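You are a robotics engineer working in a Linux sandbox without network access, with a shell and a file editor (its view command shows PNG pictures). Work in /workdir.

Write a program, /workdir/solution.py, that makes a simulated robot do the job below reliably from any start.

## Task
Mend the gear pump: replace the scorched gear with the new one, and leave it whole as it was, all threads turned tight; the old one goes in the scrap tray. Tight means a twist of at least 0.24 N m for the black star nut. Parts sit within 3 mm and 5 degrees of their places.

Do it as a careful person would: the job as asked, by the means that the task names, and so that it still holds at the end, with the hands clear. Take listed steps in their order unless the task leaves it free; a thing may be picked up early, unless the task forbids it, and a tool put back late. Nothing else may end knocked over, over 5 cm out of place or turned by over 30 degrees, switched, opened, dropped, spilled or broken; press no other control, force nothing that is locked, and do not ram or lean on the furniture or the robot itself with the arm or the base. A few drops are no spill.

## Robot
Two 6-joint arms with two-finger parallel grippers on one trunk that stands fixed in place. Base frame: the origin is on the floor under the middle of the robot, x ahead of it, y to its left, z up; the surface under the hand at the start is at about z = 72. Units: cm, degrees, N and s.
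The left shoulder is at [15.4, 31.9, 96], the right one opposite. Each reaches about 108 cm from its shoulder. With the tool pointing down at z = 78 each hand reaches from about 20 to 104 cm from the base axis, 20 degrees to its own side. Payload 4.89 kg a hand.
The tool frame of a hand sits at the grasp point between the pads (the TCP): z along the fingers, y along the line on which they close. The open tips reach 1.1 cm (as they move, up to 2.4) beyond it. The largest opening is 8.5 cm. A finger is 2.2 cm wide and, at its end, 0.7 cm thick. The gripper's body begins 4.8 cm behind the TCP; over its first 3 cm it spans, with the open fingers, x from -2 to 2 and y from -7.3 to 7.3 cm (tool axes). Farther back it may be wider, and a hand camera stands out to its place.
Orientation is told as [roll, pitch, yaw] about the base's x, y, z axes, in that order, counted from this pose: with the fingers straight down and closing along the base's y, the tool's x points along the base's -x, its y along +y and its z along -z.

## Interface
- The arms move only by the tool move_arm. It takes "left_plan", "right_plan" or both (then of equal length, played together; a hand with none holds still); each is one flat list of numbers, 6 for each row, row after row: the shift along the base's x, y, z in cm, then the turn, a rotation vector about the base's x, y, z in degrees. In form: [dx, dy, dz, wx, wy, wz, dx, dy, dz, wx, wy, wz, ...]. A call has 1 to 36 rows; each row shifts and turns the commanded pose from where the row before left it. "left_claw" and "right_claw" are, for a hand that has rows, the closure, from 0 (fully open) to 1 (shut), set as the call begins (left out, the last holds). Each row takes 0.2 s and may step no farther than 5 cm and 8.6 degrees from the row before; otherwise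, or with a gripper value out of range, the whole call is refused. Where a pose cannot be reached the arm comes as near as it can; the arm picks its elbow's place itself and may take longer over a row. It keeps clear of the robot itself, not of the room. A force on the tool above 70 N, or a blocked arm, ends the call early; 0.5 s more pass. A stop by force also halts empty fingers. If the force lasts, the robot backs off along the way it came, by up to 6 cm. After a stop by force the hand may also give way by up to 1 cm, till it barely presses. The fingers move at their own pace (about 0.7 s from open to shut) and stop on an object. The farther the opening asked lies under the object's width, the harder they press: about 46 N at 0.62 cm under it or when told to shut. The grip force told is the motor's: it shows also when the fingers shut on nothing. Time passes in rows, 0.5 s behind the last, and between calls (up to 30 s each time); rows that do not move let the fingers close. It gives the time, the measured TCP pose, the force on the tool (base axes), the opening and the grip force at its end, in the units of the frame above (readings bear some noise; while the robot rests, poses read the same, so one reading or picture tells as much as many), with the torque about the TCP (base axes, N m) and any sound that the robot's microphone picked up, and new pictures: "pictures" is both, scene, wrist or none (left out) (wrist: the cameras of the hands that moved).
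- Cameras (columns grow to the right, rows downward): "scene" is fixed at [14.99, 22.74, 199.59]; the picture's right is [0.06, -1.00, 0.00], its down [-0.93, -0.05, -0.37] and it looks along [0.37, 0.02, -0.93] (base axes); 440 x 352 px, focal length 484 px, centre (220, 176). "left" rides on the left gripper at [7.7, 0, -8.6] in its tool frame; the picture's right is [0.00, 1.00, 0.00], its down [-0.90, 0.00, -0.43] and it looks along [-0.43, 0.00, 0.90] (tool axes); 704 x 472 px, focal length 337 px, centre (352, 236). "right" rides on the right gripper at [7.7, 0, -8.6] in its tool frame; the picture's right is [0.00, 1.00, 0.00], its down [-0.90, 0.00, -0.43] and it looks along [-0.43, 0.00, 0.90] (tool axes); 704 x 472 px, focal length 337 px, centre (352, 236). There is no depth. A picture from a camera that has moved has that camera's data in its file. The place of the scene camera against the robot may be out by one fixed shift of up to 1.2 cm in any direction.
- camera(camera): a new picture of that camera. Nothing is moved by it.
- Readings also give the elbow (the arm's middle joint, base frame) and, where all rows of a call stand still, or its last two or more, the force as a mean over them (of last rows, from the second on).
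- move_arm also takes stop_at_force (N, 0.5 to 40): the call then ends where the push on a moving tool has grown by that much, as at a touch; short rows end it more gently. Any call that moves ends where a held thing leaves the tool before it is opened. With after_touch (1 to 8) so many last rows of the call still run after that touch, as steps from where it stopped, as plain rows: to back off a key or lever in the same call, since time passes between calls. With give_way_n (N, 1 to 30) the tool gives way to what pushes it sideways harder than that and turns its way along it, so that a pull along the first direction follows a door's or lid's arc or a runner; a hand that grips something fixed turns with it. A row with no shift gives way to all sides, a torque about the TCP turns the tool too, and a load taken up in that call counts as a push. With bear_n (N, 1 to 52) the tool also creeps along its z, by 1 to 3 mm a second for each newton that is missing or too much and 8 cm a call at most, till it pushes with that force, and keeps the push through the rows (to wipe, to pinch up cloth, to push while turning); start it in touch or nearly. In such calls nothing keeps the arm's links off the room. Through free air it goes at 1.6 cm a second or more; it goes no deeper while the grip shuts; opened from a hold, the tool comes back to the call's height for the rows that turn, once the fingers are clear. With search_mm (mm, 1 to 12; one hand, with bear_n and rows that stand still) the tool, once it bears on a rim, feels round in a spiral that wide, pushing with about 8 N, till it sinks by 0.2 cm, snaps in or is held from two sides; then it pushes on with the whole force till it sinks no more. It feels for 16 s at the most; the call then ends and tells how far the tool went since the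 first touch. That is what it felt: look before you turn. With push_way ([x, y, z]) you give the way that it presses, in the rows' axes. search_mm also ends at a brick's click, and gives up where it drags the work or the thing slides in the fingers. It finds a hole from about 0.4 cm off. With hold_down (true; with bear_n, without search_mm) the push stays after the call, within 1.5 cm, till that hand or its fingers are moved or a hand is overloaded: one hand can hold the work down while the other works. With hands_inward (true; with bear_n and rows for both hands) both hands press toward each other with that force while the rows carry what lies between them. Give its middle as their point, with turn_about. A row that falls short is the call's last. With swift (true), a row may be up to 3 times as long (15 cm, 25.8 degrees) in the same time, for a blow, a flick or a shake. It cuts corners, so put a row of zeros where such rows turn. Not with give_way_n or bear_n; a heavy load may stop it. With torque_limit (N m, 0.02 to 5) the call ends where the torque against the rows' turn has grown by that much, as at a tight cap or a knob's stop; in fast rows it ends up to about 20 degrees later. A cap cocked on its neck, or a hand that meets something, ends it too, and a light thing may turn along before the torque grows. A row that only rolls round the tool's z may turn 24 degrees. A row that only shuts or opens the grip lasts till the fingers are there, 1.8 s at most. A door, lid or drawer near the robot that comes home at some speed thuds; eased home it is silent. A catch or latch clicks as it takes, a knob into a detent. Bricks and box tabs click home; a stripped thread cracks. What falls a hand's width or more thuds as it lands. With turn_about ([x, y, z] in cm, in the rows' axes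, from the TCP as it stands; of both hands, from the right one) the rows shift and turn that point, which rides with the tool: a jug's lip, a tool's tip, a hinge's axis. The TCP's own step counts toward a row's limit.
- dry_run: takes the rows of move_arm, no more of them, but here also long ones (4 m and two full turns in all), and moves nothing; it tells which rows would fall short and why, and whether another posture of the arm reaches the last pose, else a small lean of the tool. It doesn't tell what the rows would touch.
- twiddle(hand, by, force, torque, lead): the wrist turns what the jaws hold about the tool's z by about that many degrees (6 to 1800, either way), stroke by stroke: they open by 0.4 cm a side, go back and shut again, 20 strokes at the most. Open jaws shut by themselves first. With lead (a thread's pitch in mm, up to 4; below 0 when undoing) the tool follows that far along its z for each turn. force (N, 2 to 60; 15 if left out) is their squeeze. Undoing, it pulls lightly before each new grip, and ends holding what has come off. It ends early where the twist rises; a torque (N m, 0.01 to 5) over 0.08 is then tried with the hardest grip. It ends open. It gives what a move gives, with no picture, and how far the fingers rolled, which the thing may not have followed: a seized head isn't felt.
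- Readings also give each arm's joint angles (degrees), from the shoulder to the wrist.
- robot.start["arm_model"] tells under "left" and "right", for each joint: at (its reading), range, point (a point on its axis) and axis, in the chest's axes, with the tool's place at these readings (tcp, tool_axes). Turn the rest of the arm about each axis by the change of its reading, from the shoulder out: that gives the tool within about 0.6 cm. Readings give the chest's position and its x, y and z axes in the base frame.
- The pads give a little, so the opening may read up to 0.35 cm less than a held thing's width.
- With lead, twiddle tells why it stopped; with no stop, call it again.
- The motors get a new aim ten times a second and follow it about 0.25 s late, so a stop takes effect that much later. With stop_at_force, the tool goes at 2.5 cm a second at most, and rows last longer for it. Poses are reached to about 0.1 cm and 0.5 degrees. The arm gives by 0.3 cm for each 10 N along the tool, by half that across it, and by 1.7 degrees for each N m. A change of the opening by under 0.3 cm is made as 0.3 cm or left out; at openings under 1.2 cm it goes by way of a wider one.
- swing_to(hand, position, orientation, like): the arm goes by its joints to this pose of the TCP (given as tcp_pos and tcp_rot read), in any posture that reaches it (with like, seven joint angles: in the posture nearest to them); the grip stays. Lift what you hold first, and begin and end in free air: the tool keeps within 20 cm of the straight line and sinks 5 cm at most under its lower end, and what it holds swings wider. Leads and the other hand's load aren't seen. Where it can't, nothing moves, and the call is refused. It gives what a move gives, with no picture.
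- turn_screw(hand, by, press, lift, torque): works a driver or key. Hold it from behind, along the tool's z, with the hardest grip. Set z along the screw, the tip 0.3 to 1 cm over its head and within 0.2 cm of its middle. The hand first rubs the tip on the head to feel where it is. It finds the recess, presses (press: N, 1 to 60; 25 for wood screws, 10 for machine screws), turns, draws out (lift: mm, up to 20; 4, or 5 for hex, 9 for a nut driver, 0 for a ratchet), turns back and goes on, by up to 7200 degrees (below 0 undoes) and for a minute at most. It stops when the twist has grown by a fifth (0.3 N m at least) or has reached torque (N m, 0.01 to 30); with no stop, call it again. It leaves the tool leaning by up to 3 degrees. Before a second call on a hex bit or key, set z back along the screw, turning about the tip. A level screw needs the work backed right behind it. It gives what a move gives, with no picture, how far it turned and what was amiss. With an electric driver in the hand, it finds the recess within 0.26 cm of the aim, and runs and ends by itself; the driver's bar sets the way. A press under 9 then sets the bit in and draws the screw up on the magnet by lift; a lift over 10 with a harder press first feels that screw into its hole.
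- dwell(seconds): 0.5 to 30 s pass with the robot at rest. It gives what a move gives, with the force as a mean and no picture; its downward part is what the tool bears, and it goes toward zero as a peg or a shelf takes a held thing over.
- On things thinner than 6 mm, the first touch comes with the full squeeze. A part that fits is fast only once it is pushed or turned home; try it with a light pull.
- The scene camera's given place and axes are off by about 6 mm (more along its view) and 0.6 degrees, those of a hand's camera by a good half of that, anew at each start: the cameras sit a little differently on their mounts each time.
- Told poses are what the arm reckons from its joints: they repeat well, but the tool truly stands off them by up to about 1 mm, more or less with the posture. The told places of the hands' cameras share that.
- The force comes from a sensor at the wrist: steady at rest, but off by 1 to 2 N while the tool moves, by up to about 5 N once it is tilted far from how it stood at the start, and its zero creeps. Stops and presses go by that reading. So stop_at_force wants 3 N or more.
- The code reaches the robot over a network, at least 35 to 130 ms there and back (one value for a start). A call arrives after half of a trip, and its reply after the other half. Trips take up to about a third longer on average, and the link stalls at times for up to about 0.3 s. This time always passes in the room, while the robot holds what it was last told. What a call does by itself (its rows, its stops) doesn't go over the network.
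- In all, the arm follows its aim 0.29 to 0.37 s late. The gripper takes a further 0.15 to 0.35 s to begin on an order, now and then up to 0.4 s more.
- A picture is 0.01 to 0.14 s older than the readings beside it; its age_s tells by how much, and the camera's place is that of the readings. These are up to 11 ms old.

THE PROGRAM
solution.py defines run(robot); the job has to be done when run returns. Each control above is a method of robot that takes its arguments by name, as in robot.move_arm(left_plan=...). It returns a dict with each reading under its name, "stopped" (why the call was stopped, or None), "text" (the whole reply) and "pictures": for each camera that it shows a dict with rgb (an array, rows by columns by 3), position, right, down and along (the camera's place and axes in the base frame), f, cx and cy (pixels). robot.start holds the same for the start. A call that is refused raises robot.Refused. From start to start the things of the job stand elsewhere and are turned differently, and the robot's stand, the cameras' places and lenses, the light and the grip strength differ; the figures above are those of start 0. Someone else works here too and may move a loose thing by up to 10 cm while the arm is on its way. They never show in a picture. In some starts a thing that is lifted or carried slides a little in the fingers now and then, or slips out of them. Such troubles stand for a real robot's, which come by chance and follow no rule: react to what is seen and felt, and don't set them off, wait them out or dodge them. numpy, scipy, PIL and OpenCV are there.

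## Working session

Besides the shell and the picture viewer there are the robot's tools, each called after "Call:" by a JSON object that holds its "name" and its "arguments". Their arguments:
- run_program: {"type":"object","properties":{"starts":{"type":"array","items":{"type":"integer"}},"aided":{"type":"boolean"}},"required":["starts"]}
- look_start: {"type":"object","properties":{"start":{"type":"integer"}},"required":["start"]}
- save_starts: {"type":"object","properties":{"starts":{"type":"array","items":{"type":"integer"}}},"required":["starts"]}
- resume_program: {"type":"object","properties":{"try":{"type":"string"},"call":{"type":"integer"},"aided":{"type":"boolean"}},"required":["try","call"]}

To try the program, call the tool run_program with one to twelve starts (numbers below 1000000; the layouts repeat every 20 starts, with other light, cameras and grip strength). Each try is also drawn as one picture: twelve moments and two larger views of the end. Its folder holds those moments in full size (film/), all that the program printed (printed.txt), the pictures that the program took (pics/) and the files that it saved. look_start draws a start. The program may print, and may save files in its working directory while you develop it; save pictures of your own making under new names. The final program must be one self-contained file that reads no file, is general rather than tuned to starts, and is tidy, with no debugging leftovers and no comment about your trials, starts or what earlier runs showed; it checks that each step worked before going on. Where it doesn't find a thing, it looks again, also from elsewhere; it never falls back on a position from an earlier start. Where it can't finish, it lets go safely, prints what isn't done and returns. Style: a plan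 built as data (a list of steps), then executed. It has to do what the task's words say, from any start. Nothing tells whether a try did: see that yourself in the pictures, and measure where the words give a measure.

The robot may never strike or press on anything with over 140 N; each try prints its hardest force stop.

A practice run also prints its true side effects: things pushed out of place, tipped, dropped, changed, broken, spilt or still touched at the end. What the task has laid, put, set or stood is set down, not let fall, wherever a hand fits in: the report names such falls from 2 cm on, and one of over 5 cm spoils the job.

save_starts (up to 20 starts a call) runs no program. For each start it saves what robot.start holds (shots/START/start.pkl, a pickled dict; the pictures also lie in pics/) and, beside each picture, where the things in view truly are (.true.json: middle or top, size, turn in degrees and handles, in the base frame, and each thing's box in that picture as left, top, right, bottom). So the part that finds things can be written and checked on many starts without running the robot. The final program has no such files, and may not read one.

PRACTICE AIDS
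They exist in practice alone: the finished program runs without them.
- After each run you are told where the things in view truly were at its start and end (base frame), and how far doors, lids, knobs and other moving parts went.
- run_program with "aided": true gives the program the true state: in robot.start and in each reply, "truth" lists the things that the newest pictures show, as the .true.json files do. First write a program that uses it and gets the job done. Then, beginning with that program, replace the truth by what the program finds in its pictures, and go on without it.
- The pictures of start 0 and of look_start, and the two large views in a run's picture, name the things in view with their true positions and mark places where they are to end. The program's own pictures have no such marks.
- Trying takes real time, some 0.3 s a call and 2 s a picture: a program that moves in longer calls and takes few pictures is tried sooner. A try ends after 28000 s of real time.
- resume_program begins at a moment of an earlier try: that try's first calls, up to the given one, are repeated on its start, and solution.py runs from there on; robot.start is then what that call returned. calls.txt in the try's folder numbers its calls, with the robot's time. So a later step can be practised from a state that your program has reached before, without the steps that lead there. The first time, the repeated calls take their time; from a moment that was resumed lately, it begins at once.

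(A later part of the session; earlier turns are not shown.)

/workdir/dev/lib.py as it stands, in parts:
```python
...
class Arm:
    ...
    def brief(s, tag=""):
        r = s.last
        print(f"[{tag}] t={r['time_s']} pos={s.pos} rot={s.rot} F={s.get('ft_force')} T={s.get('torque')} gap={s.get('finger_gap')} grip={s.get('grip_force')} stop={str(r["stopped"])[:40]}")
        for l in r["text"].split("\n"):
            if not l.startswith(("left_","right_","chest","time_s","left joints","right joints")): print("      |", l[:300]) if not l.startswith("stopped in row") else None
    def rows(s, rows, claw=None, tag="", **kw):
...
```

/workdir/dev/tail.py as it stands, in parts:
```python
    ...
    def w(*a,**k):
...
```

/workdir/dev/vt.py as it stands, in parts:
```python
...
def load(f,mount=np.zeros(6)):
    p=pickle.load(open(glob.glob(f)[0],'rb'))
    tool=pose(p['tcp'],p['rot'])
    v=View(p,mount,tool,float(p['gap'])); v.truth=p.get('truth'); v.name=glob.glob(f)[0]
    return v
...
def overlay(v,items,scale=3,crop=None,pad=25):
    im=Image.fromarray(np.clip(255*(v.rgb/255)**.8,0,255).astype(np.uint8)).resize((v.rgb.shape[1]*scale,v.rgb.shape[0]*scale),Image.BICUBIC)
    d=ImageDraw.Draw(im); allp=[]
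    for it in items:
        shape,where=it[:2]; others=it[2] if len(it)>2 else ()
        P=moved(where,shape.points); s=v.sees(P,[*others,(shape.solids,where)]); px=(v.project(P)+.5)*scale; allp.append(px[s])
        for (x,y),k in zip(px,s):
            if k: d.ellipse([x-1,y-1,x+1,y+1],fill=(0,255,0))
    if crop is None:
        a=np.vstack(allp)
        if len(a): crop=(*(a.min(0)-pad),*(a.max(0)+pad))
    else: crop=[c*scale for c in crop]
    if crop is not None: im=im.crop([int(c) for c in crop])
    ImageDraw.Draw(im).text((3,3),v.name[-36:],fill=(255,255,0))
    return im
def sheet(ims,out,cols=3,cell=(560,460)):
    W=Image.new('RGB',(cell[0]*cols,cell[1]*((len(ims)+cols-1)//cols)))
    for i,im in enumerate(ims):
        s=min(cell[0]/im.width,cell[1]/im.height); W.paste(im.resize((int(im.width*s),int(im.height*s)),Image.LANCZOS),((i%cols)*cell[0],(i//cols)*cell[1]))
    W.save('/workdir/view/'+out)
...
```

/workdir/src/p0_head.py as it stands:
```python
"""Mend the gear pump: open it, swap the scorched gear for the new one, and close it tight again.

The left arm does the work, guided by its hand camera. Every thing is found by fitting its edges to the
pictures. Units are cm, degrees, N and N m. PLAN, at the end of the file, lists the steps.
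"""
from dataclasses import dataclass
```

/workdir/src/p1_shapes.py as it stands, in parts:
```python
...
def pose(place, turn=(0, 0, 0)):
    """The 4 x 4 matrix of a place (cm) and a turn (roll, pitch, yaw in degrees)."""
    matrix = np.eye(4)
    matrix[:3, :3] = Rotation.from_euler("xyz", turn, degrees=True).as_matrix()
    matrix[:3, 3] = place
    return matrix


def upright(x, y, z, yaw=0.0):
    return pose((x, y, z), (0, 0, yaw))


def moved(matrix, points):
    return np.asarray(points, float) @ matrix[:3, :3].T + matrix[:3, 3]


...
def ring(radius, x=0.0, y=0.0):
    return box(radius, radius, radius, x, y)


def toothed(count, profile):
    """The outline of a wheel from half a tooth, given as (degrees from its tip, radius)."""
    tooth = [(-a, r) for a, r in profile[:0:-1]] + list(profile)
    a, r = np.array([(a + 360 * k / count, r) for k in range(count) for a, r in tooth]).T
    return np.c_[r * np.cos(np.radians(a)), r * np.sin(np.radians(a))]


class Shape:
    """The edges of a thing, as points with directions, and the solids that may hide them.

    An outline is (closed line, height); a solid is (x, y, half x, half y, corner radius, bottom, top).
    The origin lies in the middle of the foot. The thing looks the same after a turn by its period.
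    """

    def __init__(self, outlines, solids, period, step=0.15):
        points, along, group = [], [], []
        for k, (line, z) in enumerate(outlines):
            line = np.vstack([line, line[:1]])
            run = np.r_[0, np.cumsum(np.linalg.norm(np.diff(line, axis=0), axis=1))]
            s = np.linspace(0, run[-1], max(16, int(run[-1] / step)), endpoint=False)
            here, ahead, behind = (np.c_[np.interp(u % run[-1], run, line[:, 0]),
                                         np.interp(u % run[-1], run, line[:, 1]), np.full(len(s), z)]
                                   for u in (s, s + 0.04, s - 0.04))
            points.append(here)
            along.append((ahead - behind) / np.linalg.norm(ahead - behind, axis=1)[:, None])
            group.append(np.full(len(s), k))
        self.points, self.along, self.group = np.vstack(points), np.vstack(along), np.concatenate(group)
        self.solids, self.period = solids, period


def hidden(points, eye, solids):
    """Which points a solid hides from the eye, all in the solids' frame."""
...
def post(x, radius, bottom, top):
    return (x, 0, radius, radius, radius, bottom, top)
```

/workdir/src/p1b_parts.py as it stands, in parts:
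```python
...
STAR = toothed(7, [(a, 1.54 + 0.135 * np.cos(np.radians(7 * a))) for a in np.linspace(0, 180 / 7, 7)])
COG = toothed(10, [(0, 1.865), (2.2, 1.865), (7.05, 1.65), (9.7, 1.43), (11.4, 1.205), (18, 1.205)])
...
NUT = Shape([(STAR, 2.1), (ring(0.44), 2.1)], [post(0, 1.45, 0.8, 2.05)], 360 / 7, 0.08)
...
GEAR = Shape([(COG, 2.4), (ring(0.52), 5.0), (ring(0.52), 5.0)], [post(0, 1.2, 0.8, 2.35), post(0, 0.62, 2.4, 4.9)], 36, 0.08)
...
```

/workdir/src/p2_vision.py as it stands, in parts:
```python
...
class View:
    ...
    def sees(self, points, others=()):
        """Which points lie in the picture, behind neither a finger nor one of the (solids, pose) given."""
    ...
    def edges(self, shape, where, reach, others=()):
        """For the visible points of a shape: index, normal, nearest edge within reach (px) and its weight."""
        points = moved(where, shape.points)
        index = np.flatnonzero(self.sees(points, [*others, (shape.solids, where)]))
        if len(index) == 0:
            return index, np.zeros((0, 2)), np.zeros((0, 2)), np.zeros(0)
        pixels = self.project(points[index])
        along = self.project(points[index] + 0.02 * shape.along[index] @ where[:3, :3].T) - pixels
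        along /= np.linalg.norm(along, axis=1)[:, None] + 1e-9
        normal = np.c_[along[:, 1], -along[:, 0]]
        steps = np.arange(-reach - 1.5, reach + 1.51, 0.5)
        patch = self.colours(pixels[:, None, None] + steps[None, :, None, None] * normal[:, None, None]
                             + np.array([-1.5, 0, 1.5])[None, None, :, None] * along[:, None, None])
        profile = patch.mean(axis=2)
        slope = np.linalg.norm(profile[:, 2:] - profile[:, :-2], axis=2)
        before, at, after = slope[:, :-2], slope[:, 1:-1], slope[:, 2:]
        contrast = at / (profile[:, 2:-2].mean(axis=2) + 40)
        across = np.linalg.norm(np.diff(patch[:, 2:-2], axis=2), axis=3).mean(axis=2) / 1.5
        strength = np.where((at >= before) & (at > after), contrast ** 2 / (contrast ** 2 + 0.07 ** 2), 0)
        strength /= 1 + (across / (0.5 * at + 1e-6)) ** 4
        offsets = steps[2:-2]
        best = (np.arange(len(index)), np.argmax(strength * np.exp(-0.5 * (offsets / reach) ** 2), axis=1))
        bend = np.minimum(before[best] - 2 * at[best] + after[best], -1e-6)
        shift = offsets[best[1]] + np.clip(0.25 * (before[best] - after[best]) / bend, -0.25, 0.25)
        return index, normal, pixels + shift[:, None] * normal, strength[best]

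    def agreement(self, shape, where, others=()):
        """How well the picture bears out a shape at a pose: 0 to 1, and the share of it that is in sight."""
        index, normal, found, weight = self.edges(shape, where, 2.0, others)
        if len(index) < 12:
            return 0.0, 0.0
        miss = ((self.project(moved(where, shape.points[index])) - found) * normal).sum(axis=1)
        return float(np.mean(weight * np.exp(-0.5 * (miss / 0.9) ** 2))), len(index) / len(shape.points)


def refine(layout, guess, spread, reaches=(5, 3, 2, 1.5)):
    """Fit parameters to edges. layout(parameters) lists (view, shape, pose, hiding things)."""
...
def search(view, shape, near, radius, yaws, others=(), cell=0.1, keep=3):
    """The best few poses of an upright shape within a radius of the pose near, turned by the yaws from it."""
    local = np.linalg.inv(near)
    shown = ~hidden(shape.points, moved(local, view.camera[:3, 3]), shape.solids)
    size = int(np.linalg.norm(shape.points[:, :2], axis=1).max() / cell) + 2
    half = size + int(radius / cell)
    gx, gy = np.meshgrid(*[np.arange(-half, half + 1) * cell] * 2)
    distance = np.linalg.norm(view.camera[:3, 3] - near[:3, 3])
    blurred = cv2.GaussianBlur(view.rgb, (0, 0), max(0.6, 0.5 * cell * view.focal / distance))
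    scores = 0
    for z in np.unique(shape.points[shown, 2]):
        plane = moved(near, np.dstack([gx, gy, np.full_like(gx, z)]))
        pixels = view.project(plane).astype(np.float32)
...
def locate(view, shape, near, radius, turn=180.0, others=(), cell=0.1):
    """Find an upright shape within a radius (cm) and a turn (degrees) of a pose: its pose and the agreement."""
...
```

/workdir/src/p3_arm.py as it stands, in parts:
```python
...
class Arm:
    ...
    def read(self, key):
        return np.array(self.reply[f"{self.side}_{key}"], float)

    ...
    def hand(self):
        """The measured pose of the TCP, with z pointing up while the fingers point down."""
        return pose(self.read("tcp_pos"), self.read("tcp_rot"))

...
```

```bash
cd /workdir && sed -n '/> tighten( second/,$p' runs/018_start21/log.txt | cut -c1-180 | sed 's/stopped in row/ST/' | grep -v "left_c=0.46\|> regrip\|PIC"; grep "torque=0.25" runs/018_start21/log.txt | tail -3 | cut -c1-170; cat > dev/t10.py <<'E'
exec(open('/workdir/dev/vt.py').read())
def L(f):
    p=pickle.load(open(f,'rb')); v=load(f,p['mount']); v.p=p; return v
ims=[]
for k,S,g in ((34,GEAR,upright(.07,0,-5.23,18.1)),(37,GEAR,upright(.07,0,-5.23,18.1)),(41,GEAR,upright(0,0,-5.18,147.7)),(42,GEAR,upright(0,0,-5.18,147.7))):
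    v=L(f'runs/018_start21/v0{k}.pkl'); ims.append(overlay(v,[(S,v.hand@g)],5,crop=(250,190,454,350))); print(v.agreement(S,v.hand@g))
sheet(ims,'m1.png',2,(760,600))
E
python dev/t10.py
```

```text
 > tighten( second nut)
  > find( second nut)
   = locate( NUT <[49.38 15.21 81.07] [  0.    0.  -90.6]> 2.00 180) -> (<[49.41 15.21 81.07] [  0.    0.  -88.6]>, 0.79) 
  > pick( second nut)
   #466 t768  p[49.69 15.46 87.31] r[0.3 0.2 0.8] F[-0.4 -0.6  0.6] Tz0.01 g4.65/0.1 
   #467 t769  p[49.44 15.18 87.25] r[0.4 0.2 0.7] F[-0.2  0.1  1.1] Tz-0.01 g4.65/0.2 
   #468 t770  p[49.64 15.47 87.31] r[0.3 0.3 0.3] F[-0.1 -0.2  0.5] Tz0.0 g4.65/0.0 
   #469 t770  p[49.47 15.2  87.21] r[0.4 0.2 0.2] F[-0.6  0.1  0.6] Tz0.0 g4.65/0.0 
   #470 t771  p[49.64 15.45 87.31] r[0.3 0.2 0.3] F[-0.6 -0.2  0.1] Tz-0.01 g4.65/0.0 
   #471 t772  p[49.34 15.17 87.18] r[0.4 0.2 0.2] F[-0.3 -0.1  0.6] Tz-0.01 g4.65/0.1 
   #472 t775 stop_a=6 p[49.42 15.15 84.21] r[0.3 0.2 0.3] F[-0.2  0.3  0.6] Tz0.0 g4.65/0.1 
   = locate( NUT <[49.41 15.21 81.07] [  0.    0.  -88.6]> 0.60 8) -> (<[49.39 15.23 81.07] [  0.    0.  -88.5]>, 0.75) 
   #474 t776 left_c=1.00 p[49.4  15.23 84.23] r[0.3 0.3 0.3] F[ 0.5 -0.8  0.7] Tz-0.07 g3.23/35.2 HELD [ 0.11  0.06 -1.93] yaw -24.0 tilt 0
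   #476 t779  p[49.41 15.23 84.22] r[ 0.3  0.1 70.4] F[-0.9  0.3  0.7] Tz0.0 g4.65/0.1 HELD [ 0.1  -0.07 -1.92] yaw -24.0 tilt 0
   #477 t780  p[49.4  15.23 84.23] r[ 0.2  0.1 70.2] F[-0.6  0.2  0.8] Tz0.0 g4.65/0.1 HELD [ 0.1  -0.08 -1.93] yaw -24.0 tilt 0
   #478 t782 left_c=1.00 p[49.41 15.23 84.23] r[ 0.2  0.1 70.2] F[0.1 0.3 1.7] Tz0.05 g3.27/35.1 HELD [ 0.1  -0.07 -1.93] yaw -24.0 tilt 0
  #479 t782 torque=0.50 p[49.41 15.22 84.22] r[ 0.2  0.1 67.9] F[-0.3 -0.1  0.6] Tz-0.44 g3.27/34.4 HELD [ 0.11 -0.06 -1.92] yaw -24.0 tilt 0 ST 3 (left hand): the torq
   #481 t785  p[49.41 15.22 84.22] r[ 0.2  0.1 71.2] F[-0.3  0.1  0.8] Tz0.0 g4.59/0.0 HELD [ 0.11 -0.07 -1.92] yaw -23.0 tilt 0
   #482 t786  p[49.41 15.22 84.22] r[ 0.2  0.1 71.2] F[0.  0.1 0.7] Tz0.0 g4.59/0.1 HELD [ 0.11 -0.07 -1.92] yaw -23.0 tilt 0
   #483 t787 left_c=1.00 p[49.41 15.23 84.23] r[ 0.2  0.1 71.2] F[ 1.7 -0.5  0.5] Tz0.05 g3.27/35.0 HELD [ 0.1  -0.07 -1.93] yaw -23.0 tilt 0
  #484 t790 torque=0.50 p[49.42 15.25 84.21] r[ 0.2  0.1 51.2] F[-0.6  0.2  0.8] Tz-0.51 g3.2/34.8 HELD [ 0.09 -0.04 -1.91] yaw -25.0 tilt 0 ST 9 (left hand): the torqu
  > release()
   #486 t793  p[49.4  15.24 90.24] r[ 0.2  0.1 52.1] F[-0.3  0.1 -0.1] Tz-0.02 g4.65/0.1 
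 > tighten( first nut)
  > find( first nut)
   = locate( NUT <[49.47 24.61 81.07] [  0.    0.  -90.6]> 2.00 180) -> (<[49.43 24.63 81.07] [  0.    0.  -80.1]>, 0.79) 
  > pick( first nut)
   #490 t797  p[49.65 24.86 87.26] r[-0.2  0.1  1. ] F[-0.5 -0.1  0.5] Tz0.0 g4.65/0.1 
   #491 t798  p[49.47 24.61 87.2 ] r[-0.2  0.1  1. ] F[-0.2  0.   0.6] Tz0.01 g4.65/0.0 
   #492 t799  p[49.61 24.88 87.17] r[-0.2  0.1  0.1] F[-0.2 -0.5  0.7] Tz0.0 g4.65/0.1 
   #493 t800  p[49.43 24.62 87.08] r[-0.1  0.1  0.2] F[ 0.4 -0.1  0.6] Tz-0.02 g4.65/0.1 
   #494 t803 stop_a=6 p[49.43 24.65 84.12] r[-0.2  0.1  0.1] F[-0.6 -0.1  0.6] Tz-0.01 g4.65/0.2 
   = locate( NUT <[49.43 24.63 81.07] [  0.    0.  -80.1]> 0.60 8) -> (<[49.41 24.63 81.07] [  0.    0.  -80.6]>, 0.77) 
   #496 t805 left_c=1.00 p[49.42 24.65 84.12] r[-0.1  0.1  0.2] F[-0.3  0.4  0.6] Tz0.01 g3.27/34.9 HELD [ 0.08  0.05 -1.82] yaw -16.0 tilt 0
   #498 t807  p[49.42 24.65 84.12] r[-0.1 -0.1 70.4] F[-0.3 -0.2  1.2] Tz-0.01 g4.55/0.1 HELD [ 0.07 -0.06 -1.82] yaw -16.0 tilt 0
   #499 t808  p[49.42 24.65 84.12] r[-0.1 -0.1 70.3] F[-0.5  0.3  1.1] Tz-0.01 g4.55/0.0 HELD [ 0.07 -0.06 -1.82] yaw -16.0 tilt 0
   #500 t810 left_c=1.00 p[49.41 24.65 84.12] r[ 0.  -0.1 70.3] F[-2.9  0.6  4.9] Tz-0.04 g3.27/34.3 HELD [ 0.07 -0.07 -1.82] yaw -16.0 tilt 0
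  #501 t813 torque=0.50 p[49.44 24.68 84.13] r[ 0.1  0.  56.8] F[0.2 0.3 0.9] Tz-0.42 g3.2/33.4 HELD [ 0.05 -0.04 -1.83] yaw -21.0 tilt 0 ST 6 (left hand): the torque g
   #503 t815  p[49.44 24.68 84.13] r[ 0.1 -0.1 71. ] F[-0.3  0.6  0.4] Tz0.0 g4.65/0.0 HELD [ 0.04 -0.05 -1.83] yaw -21.0 tilt 0
   #504 t816  p[49.42 24.57 84.15] r[ 0.  -0.1 70.9] F[-0.3  0.1  0.3] Tz0.0 g4.65/0.0 HELD [ 0.15 -0.03 -1.85] yaw -21.0 tilt 0
   #505 t818 left_c=1.00 p[49.4  24.58 84.14] r[ 0.2 -0.1 70.9] F[-0.7  0.5  0.2] Tz-0.02 g3.27/34.5 HELD [ 0.14 -0.06 -1.84] yaw -21.0 tilt 0
  #506 t820 torque=0.50 p[49.39 24.59 84.13] r[ 0.2  0.2 55.2] F[0.6 0.5 0.3] Tz-0.46 g3.2/34.7 HELD [ 0.16 -0.03 -1.83] yaw -22.0 tilt 0 ST 7 (left hand): the torque g
  > release()
   #508 t823  p[49.37 24.6  90.1 ] r[ 0.2  0.2 56. ] F[0.2 0.4 0. ] Tz-0.02 g4.65/0.1 
 > withdraw()
  #509 t826 left_c=0.00 p[46.41 19.95 95.87] r[-0.3 -0.1  0.8] F[-0.4  0.7  0.3] Tz0.0 g8.51/0.1 
  #510 t826 left_c=0.00 p[46.41 19.96 95.87] r[-0.3 -0.1  0.9] F[-0.5  0.6  0.5] Tz-0.01 g8.51/0.0 
 END mount [ 0.24  0.03 -0.37  0.2  -0.77 -0.27] pump <[49.43 19.91 71.87] [  0.    0.  -90.6]>
   #443 t728 torque=0.25 p[49.47 24.65 84.16] r[   0.     0.1 -165.5] F[-1.3  0.3  3.4] Tz0.02 g3.27/35.3 HELD [-0.04 -0.04 -1.66] yaw -172.0 tilt 0
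   #450 t744 torque=0.25 p[49.48 24.63 84.  ] r[  -0.2    0.  -165.5] F[ 0.   3.  -0.1] Tz0.02 g3.27/34.4 HELD [-0.04 -0.06 -1.6 ] yaw -132.0 tilt 0
   #457 t758 torque=0.25 p[49.42 24.67 84.03] r[ -0.2   0.1 -91. ] F[-4.8 -0.2  3.5] Tz-0.33 g3.23/34.8 HELD [-0.03  0.09 -1.73] yaw -16.0 tilt 0 stopped in row 27 (left 
(0.5876104018567279, 0.8461538461538461)
(0.2725370292517765, 0.49038461538461536)
(0.7918490749442021, 0.8846153846153846)
(0.4213133068924177, 0.4935897435897436)
```

View /workdir/view/m1.png

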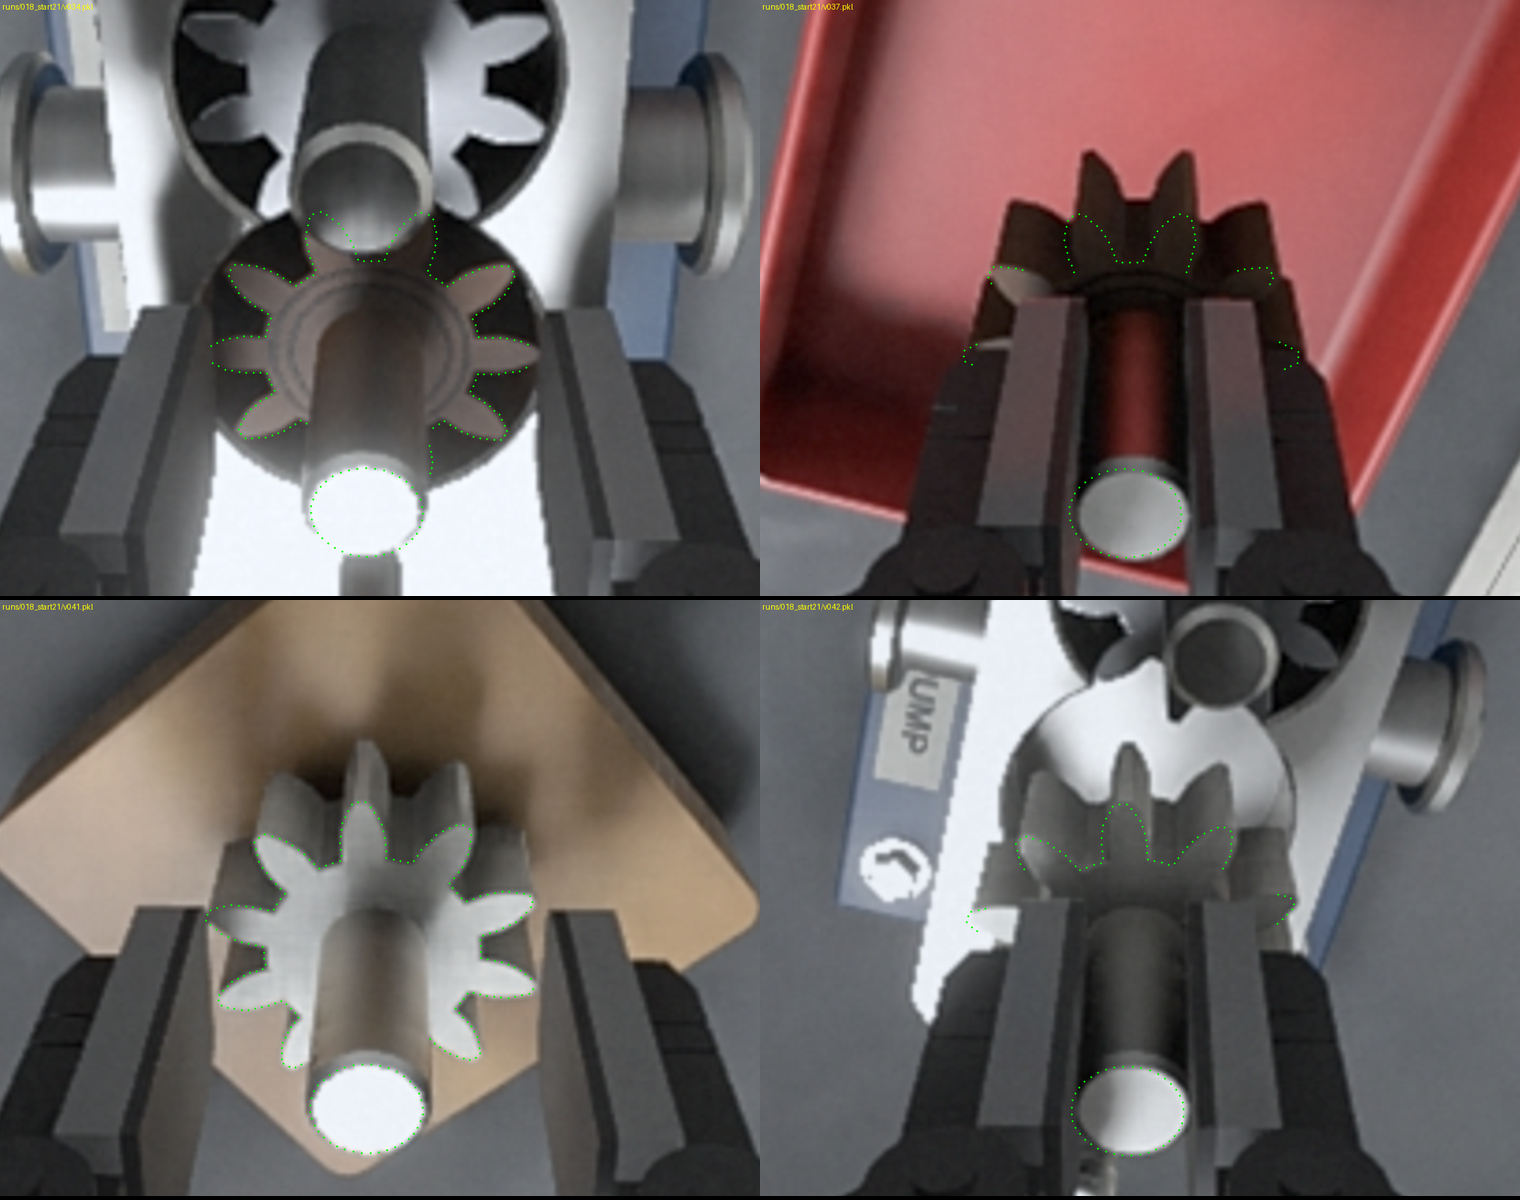

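```bash
cd /workdir && cat >> dev/vt.py <<'E'
def L(f):
    p=pickle.load(open(glob.glob(f)[0],'rb')); v=load(f,p['mount']); v.p=p; return v
E
grep -A1 "> check_grip" runs/018_start21/log.txt | grep PIC; cat > dev/t10.py <<'E'
exec(open('/workdir/dev/vt.py').read())
ims=[]
for f in sorted(glob.glob('runs/018_start2*/v*.pkl')):
    v=L(f)
    if v.p['held'] and 'nut' in v.p['held'] and v.gap<3.5:
        ims.append(overlay(v,[],5,crop=(260,215,444,365)))
sheet(ims,'m1.png',3,(520,430))
E
python dev/t10.py
```

```text
    PIC v015 #83
    PIC v022 #152
    PIC v026 #174
    PIC v030 #200
    PIC v037 #229
    PIC v042 #256
    PIC v046 #275
    PIC v052 #312
    PIC v056 #335
    PIC v067 #408
```

View /workdir/view/m1.png

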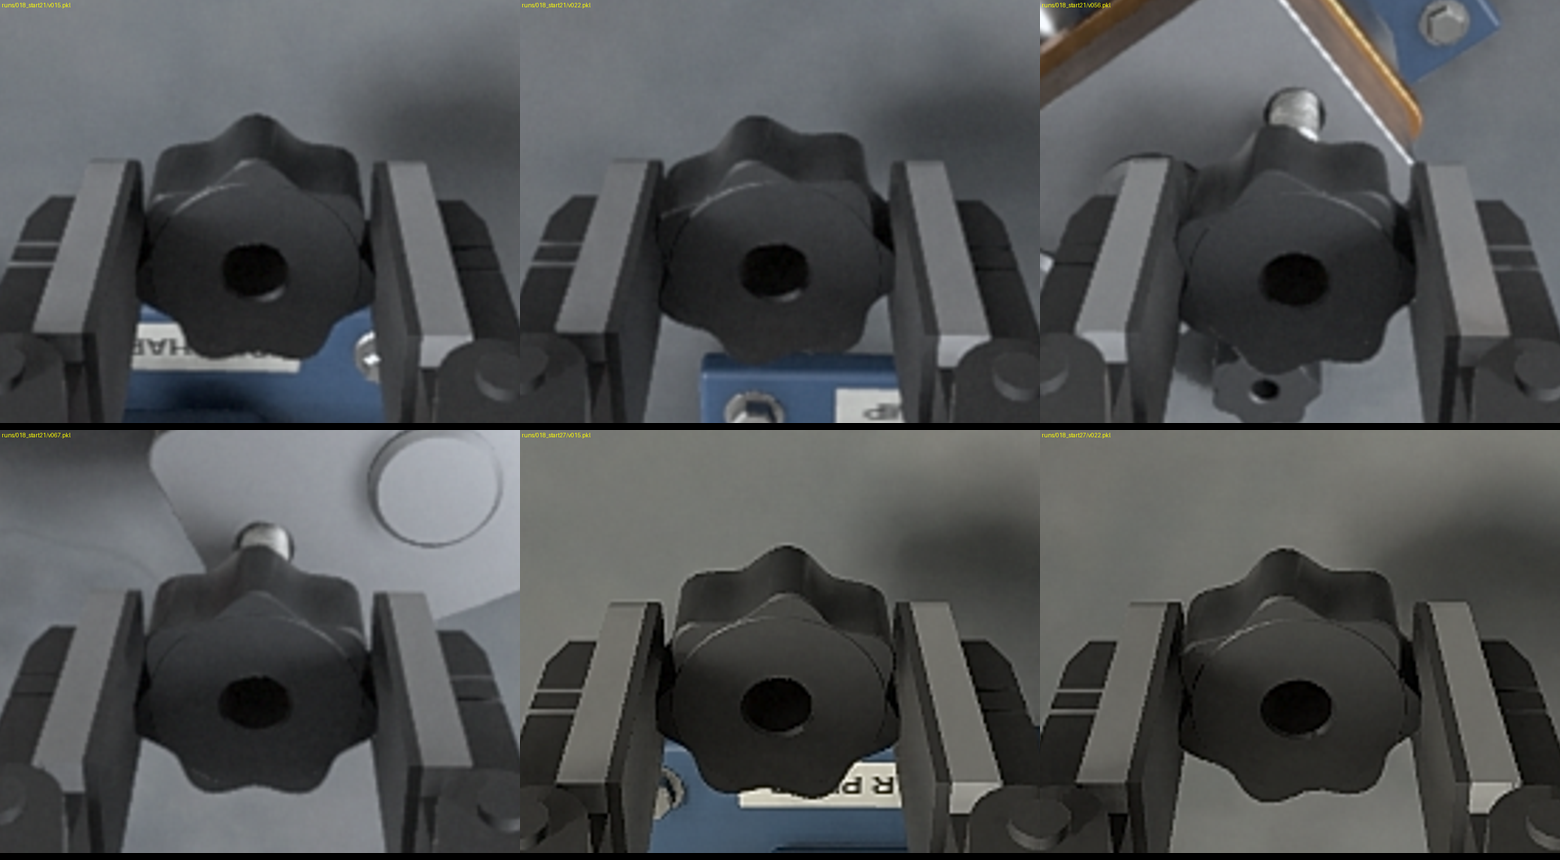

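```bash
cd /workdir && python - <<'E'
def sub(f,a,b,n=1):
    s=open(f).read(); assert s.count(a)>=1,(f,a); open(f,'w').write(s.replace(a,b,n))
F='src/p1_shapes.py'
sub(F,'''    An outline is (closed line, height); a solid is (x, y, half x, half y, corner radius, bottom, top).
''','''    An outline is (closed line, height); a hem is the outline at the lower end of a wall, which shows from
    outside only; a solid is (x, y, half x, half y, corner radius, bottom, top).
''')
sub(F,"period, step=0.15):","period, step=0.15, hems=()):")
sub(F,"points, along, group = [], [], []\n        for k, (line, z) in enumerate(outlines):","points, along, hem = [], [], []\n        for k, (line, z) in enumerate([*outlines, *hems]):")
sub(F,"group.append(np.full(len(s), k))","hem.append(np.full(len(s), k >= len(outlines)))")
sub(F,"self.points, self.along, self.group = np.vstack(points), np.vstack(along), np.concatenate(group)\n        self.solids, self.period = solids, period\n",
'''self.points, self.along, self.hem = np.vstack(points), np.vstack(along), np.concatenate(hem)
        self.solids, self.period = solids, period

    def shown(self, where, eye):
        """Which points the thing itself leaves in sight, when it stands at a pose."""
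        eye = moved(np.linalg.inv(where), eye)
        ray = eye - self.points
        facing = np.cross(ray, self.along)[:, 2] > 0.1 * np.linalg.norm(ray, axis=1)
        return (facing | ~self.hem) & ~hidden(self.points, eye, self.solids)
''')
V='src/p2_vision.py'
sub(V,"index = np.flatnonzero(self.sees(points, [*others, (shape.solids, where)]))","index = np.flatnonzero(self.sees(points, others) & shape.shown(where, self.camera[:3, 3]))")
sub(V,'''    local = np.linalg.inv(near)
    shown = ~hidden(shape.points, moved(local, view.camera[:3, 3]), shape.solids)
''','''    shown = shape.shown(near, view.camera[:3, 3])
''')
sub(V,"len(index) / len(shape.points)","len(index) / np.count_nonzero(~shape.hem)")
sub('dev/vt.py',"s=v.sees(P,[*others,(shape.solids,where)])","s=v.sees(P,others)&shape.shown(where,v.camera[:3,3])")
E
cat > dev/t10.py <<'E'
exec(open('/workdir/dev/vt.py').read())
ims=[]
vs=[L(f) for f in sorted(glob.glob('runs/018_start2*/v*.pkl'))]
nut=[v for v in vs if v.p['held'] and 'nut' in v.p['held'] and v.gap<3.5]
gear=[v for v in vs if v.p['held'] and 'gear' in v.p['held'] and v.gap<3.5]
for zt in (2.1,2.0,1.95):
 for z in (0.7,0.8,0.9,1.0):
  S=Shape([(STAR, zt), (ring(0.44), 2.1)], [post(0, 1.38, z, zt-.05)], 360 / 7, 0.08,hems=[(STAR,z)])
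  out=[]
  for v in nut:
    p,sc=locate(v,S,v.hand@upright(0,0,v.p['grip'][2,3]),.4,cell=.06); out.append(f'{sc:.2f}{moved(np.linalg.inv(v.hand),p[:3,3]).round(2)[:2]}')
    if z==.8 and zt==2.1: ims.append(overlay(v,[(S,p)],5,crop=(260,215,444,365)))
  print(zt,z,*out)
for z in (0.7,0.8,0.9):
  S=Shape([(COG, 2.4), (ring(0.52), 5.0), (ring(0.52), 5.0)], [post(0, 1.18, z, 2.35), post(0, 0.62, 2.4, 4.9)], 36, 0.08,hems=[(COG,z)])
  out=[]
  for v in gear:
    p,sc=locate(v,S,v.hand@upright(0,0,v.p['grip'][2,3]),.4,cell=.06); out.append(f'{sc:.2f}{moved(np.linalg.inv(v.hand),p[:3,3]).round(2)}')
    if z==.8: ims.append(overlay(v,[(S,p)],5,crop=(260,215,444,365)))
  print(z,*out)
sheet(ims[:3]+ims[-3:],'m1.png',3,(520,430))
E
python dev/t10.py
```

```text
2.1 0.7 0.44[-0.12 -0.06] 0.43[0.05 0.01] 0.50[-0.07 -0.  ] 0.50[-0.15  0.05] 0.46[-0.27 -0.02] 0.48[-0.27 -0.01]
2.1 0.8 0.46[-0.11 -0.06] 0.55[-0.05  0.  ] 0.54[-0.07 -0.  ] 0.53[-0.15  0.05] 0.54[-0.25 -0.04] 0.52[-0.26 -0.01]
2.1 0.9 0.54[-0.1  -0.05] 0.65[-0.05  0.01] 0.62[-0.06 -0.  ] 0.63[-0.15  0.04] 0.63[-0.25 -0.03] 0.62[-0.26 -0.  ]
2.1 1.0 0.58[-0.13 -0.05] 0.62[-0.09  0.01] 0.61[-0.08  0.01] 0.63[-0.16  0.05] 0.62[-0.3  -0.01] 0.64[-0.31  0.01]
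2.0 0.7 0.47[-0.05 -0.05] 0.56[0.01 0.01] 0.53[0.01 0.01] 0.59[-0.06  0.05] 0.58[-0.18 -0.03] 0.55[-0.21  0.  ]
2.0 0.8 0.58[-0.04 -0.04] 0.66[0.01 0.01] 0.59[0.01 0.01] 0.65[-0.07  0.05] 0.68[-0.2  -0.02] 0.67[-0.2   0.01]
2.0 0.9 0.64[-0.08 -0.02] 0.62[-0.03  0.01] 0.57[-0.01  0.02] 0.59[-0.07  0.06] 0.63[-0.23 -0.  ] 0.69[-0.24  0.03]
2.0 1.0 0.55[-0.1  -0.02] 0.51[-0.02  0.01] 0.49[0.01 0.02] 0.52[-0.07  0.05] 0.53[-0.22 -0.01] 0.59[-0.24  0.02]
1.95 0.7 0.55[ 0.   -0.04] 0.62[0.06 0.02] 0.55[0.06 0.01] 0.63[-0.01  0.05] 0.67[-0.15 -0.02] 0.64[-0.16  0.01]
1.95 0.8 0.64[-0.03 -0.02] 0.61[0.02 0.01] 0.54[0.04 0.03] 0.58[-0.03  0.06] 0.65[-0.18 -0.  ] 0.69[-0.18  0.03]
1.95 0.9 0.58[-0.05 -0.01] 0.50[0.02 0.  ] 0.46[0.05 0.03] 0.49[-0.02  0.05] 0.54[-0.17 -0.01] 0.60[-0.19  0.02]
1.95 1.0 0.49[-0.04 -0.02] 0.40[-0.1   0.01] 0.44[0.05 0.02] 0.48[-0.02  0.05] 0.40[-0.24 -0.03] 0.53[-0.18  0.02]
0.7 0.52[ 0.09  0.01 -5.23] 0.49[ 0.12  0.02 -5.23] 0.58[ 0.11  0.07 -5.23] 0.51[-0.    0.04 -5.18]
0.8 0.57[ 0.05 -0.01 -5.23] 0.53[ 0.09  0.01 -5.23] 0.63[ 0.1   0.07 -5.23] 0.59[ 0.01  0.04 -5.18]
0.9 0.54[ 0.02 -0.03 -5.23] 0.49[ 0.05 -0.01 -5.23] 0.58[ 0.09  0.07 -5.23] 0.58[-0.02  0.04 -5.18]
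```

View /workdir/view/m1.png

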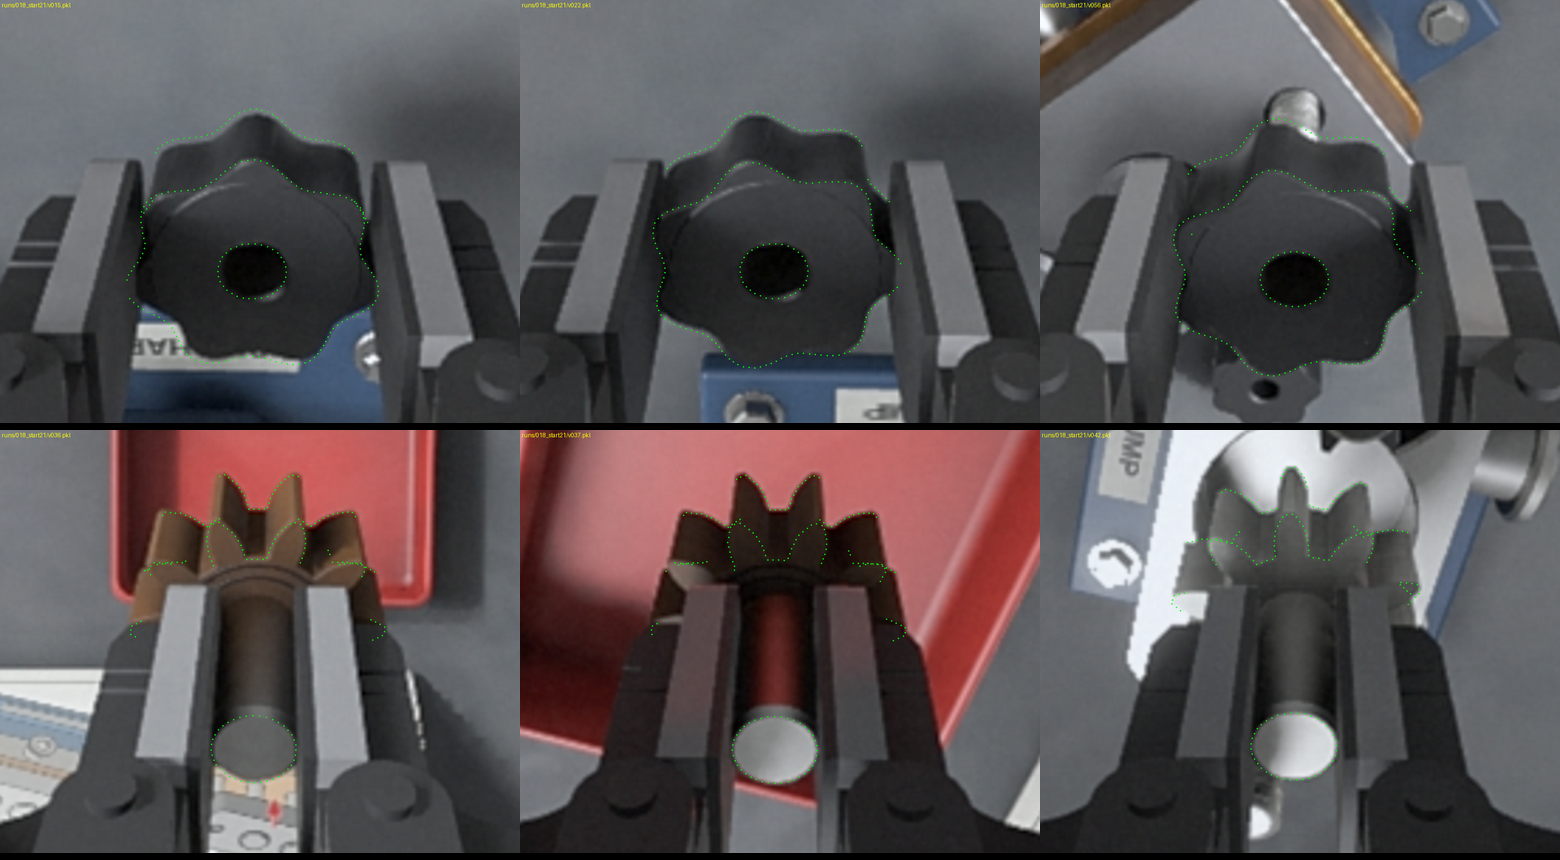

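```bash
cd /workdir && cat > dev/t11.py <<'E'
exec(open('/workdir/dev/vt.py').read())
import re
def mk(p):
    st=toothed(7, [(a, p[0] + p[1] * np.cos(np.radians(7 * a))) for a in np.linspace(0, 180 / 7, 7)])
    return st
def shape(p,like=None):
    S=Shape([(mk((1.54,.135)), 2.1), (ring(0.44), 2.1)], [post(0, 1.33, .9, 1.9)], 360 / 7, 0.08,hems=[(mk((1.54,.135)),.9)])
    P=S.points; r=np.hypot(P[:,0],P[:,1]); hole=r<.6
    nr=np.where(hole,p[4],p[0]+p[1]*(r-1.54)/.135); P[:,:2]*=(nr/r)[:,None]; P[:,2]=np.where(hole,p[5],np.where(S.hem,p[3],p[2]))
    return S
for run in ('018_start21','018_start27','017_start27'):
    log=open(f'runs/{run}/log.txt').read()
    obs=[]
    for m in re.finditer(r'PIC v(\d+) #\d+\n\s+= locate\( NUT <.*?> (2.00|0.60|1.50) \d+\) -> \(<\[(.*?)\] \[(.*?)\]>',log):
        v=L(f'runs/{run}/v{m[1]}.pkl'); obs.append((v,pose([float(x) for x in m[3].split()],[float(x) for x in m[4].split()])))
    obs=obs[:10]
    def lay(x):
        S=shape(x[:6]); return [(v,S,w@upright(x[6+3*i],x[7+3*i],0,x[8+3*i]),()) for i,(v,w) in enumerate(obs)]
    x=refine(lay,[1.54,.135,2.05,.9,.44,2.1]+[0]*3*len(obs),[.1,.05,.2,.2,.05,.2]+[.1,.1,3]*len(obs),(3,2,1.5,1.5))
    print(run,len(obs),x[:6],x[6:].reshape(-1,3).mean(0),[round(v.agreement(S,w)[0],2) for v,S,w,_ in lay(x)])
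    print('  old',[round(v.agreement(NUT,w)[0],2) for v,w in obs])
E
python dev/t11.py
```

```text
018_start21 10 [1.534 0.133 2.083 0.875 0.429 2.083] [0.002 0.006 0.031] [0.83, 0.77, 0.77, 0.79, 0.78, 0.8, 0.79, 0.71, 0.79, 0.78]
  old [0.81, 0.78, 0.82, 0.78, 0.79, 0.82, 0.82, 0.76, 0.85, 0.81]
018_start27 6 [1.533 0.134 2.093 0.863 0.433 2.076] [-0.001  0.006  0.05 ] [0.86, 0.8, 0.84, 0.85, 0.81, 0.84]
  old [0.86, 0.81, 0.86, 0.84, 0.83, 0.85]
017_start27 6 [1.532 0.133 2.104 0.873 0.433 2.088] [0.    0.005 0.12 ] [0.86, 0.81, 0.85, 0.85, 0.82, 0.84]
  old [0.85, 0.84, 0.86, 0.84, 0.84, 0.85]
```

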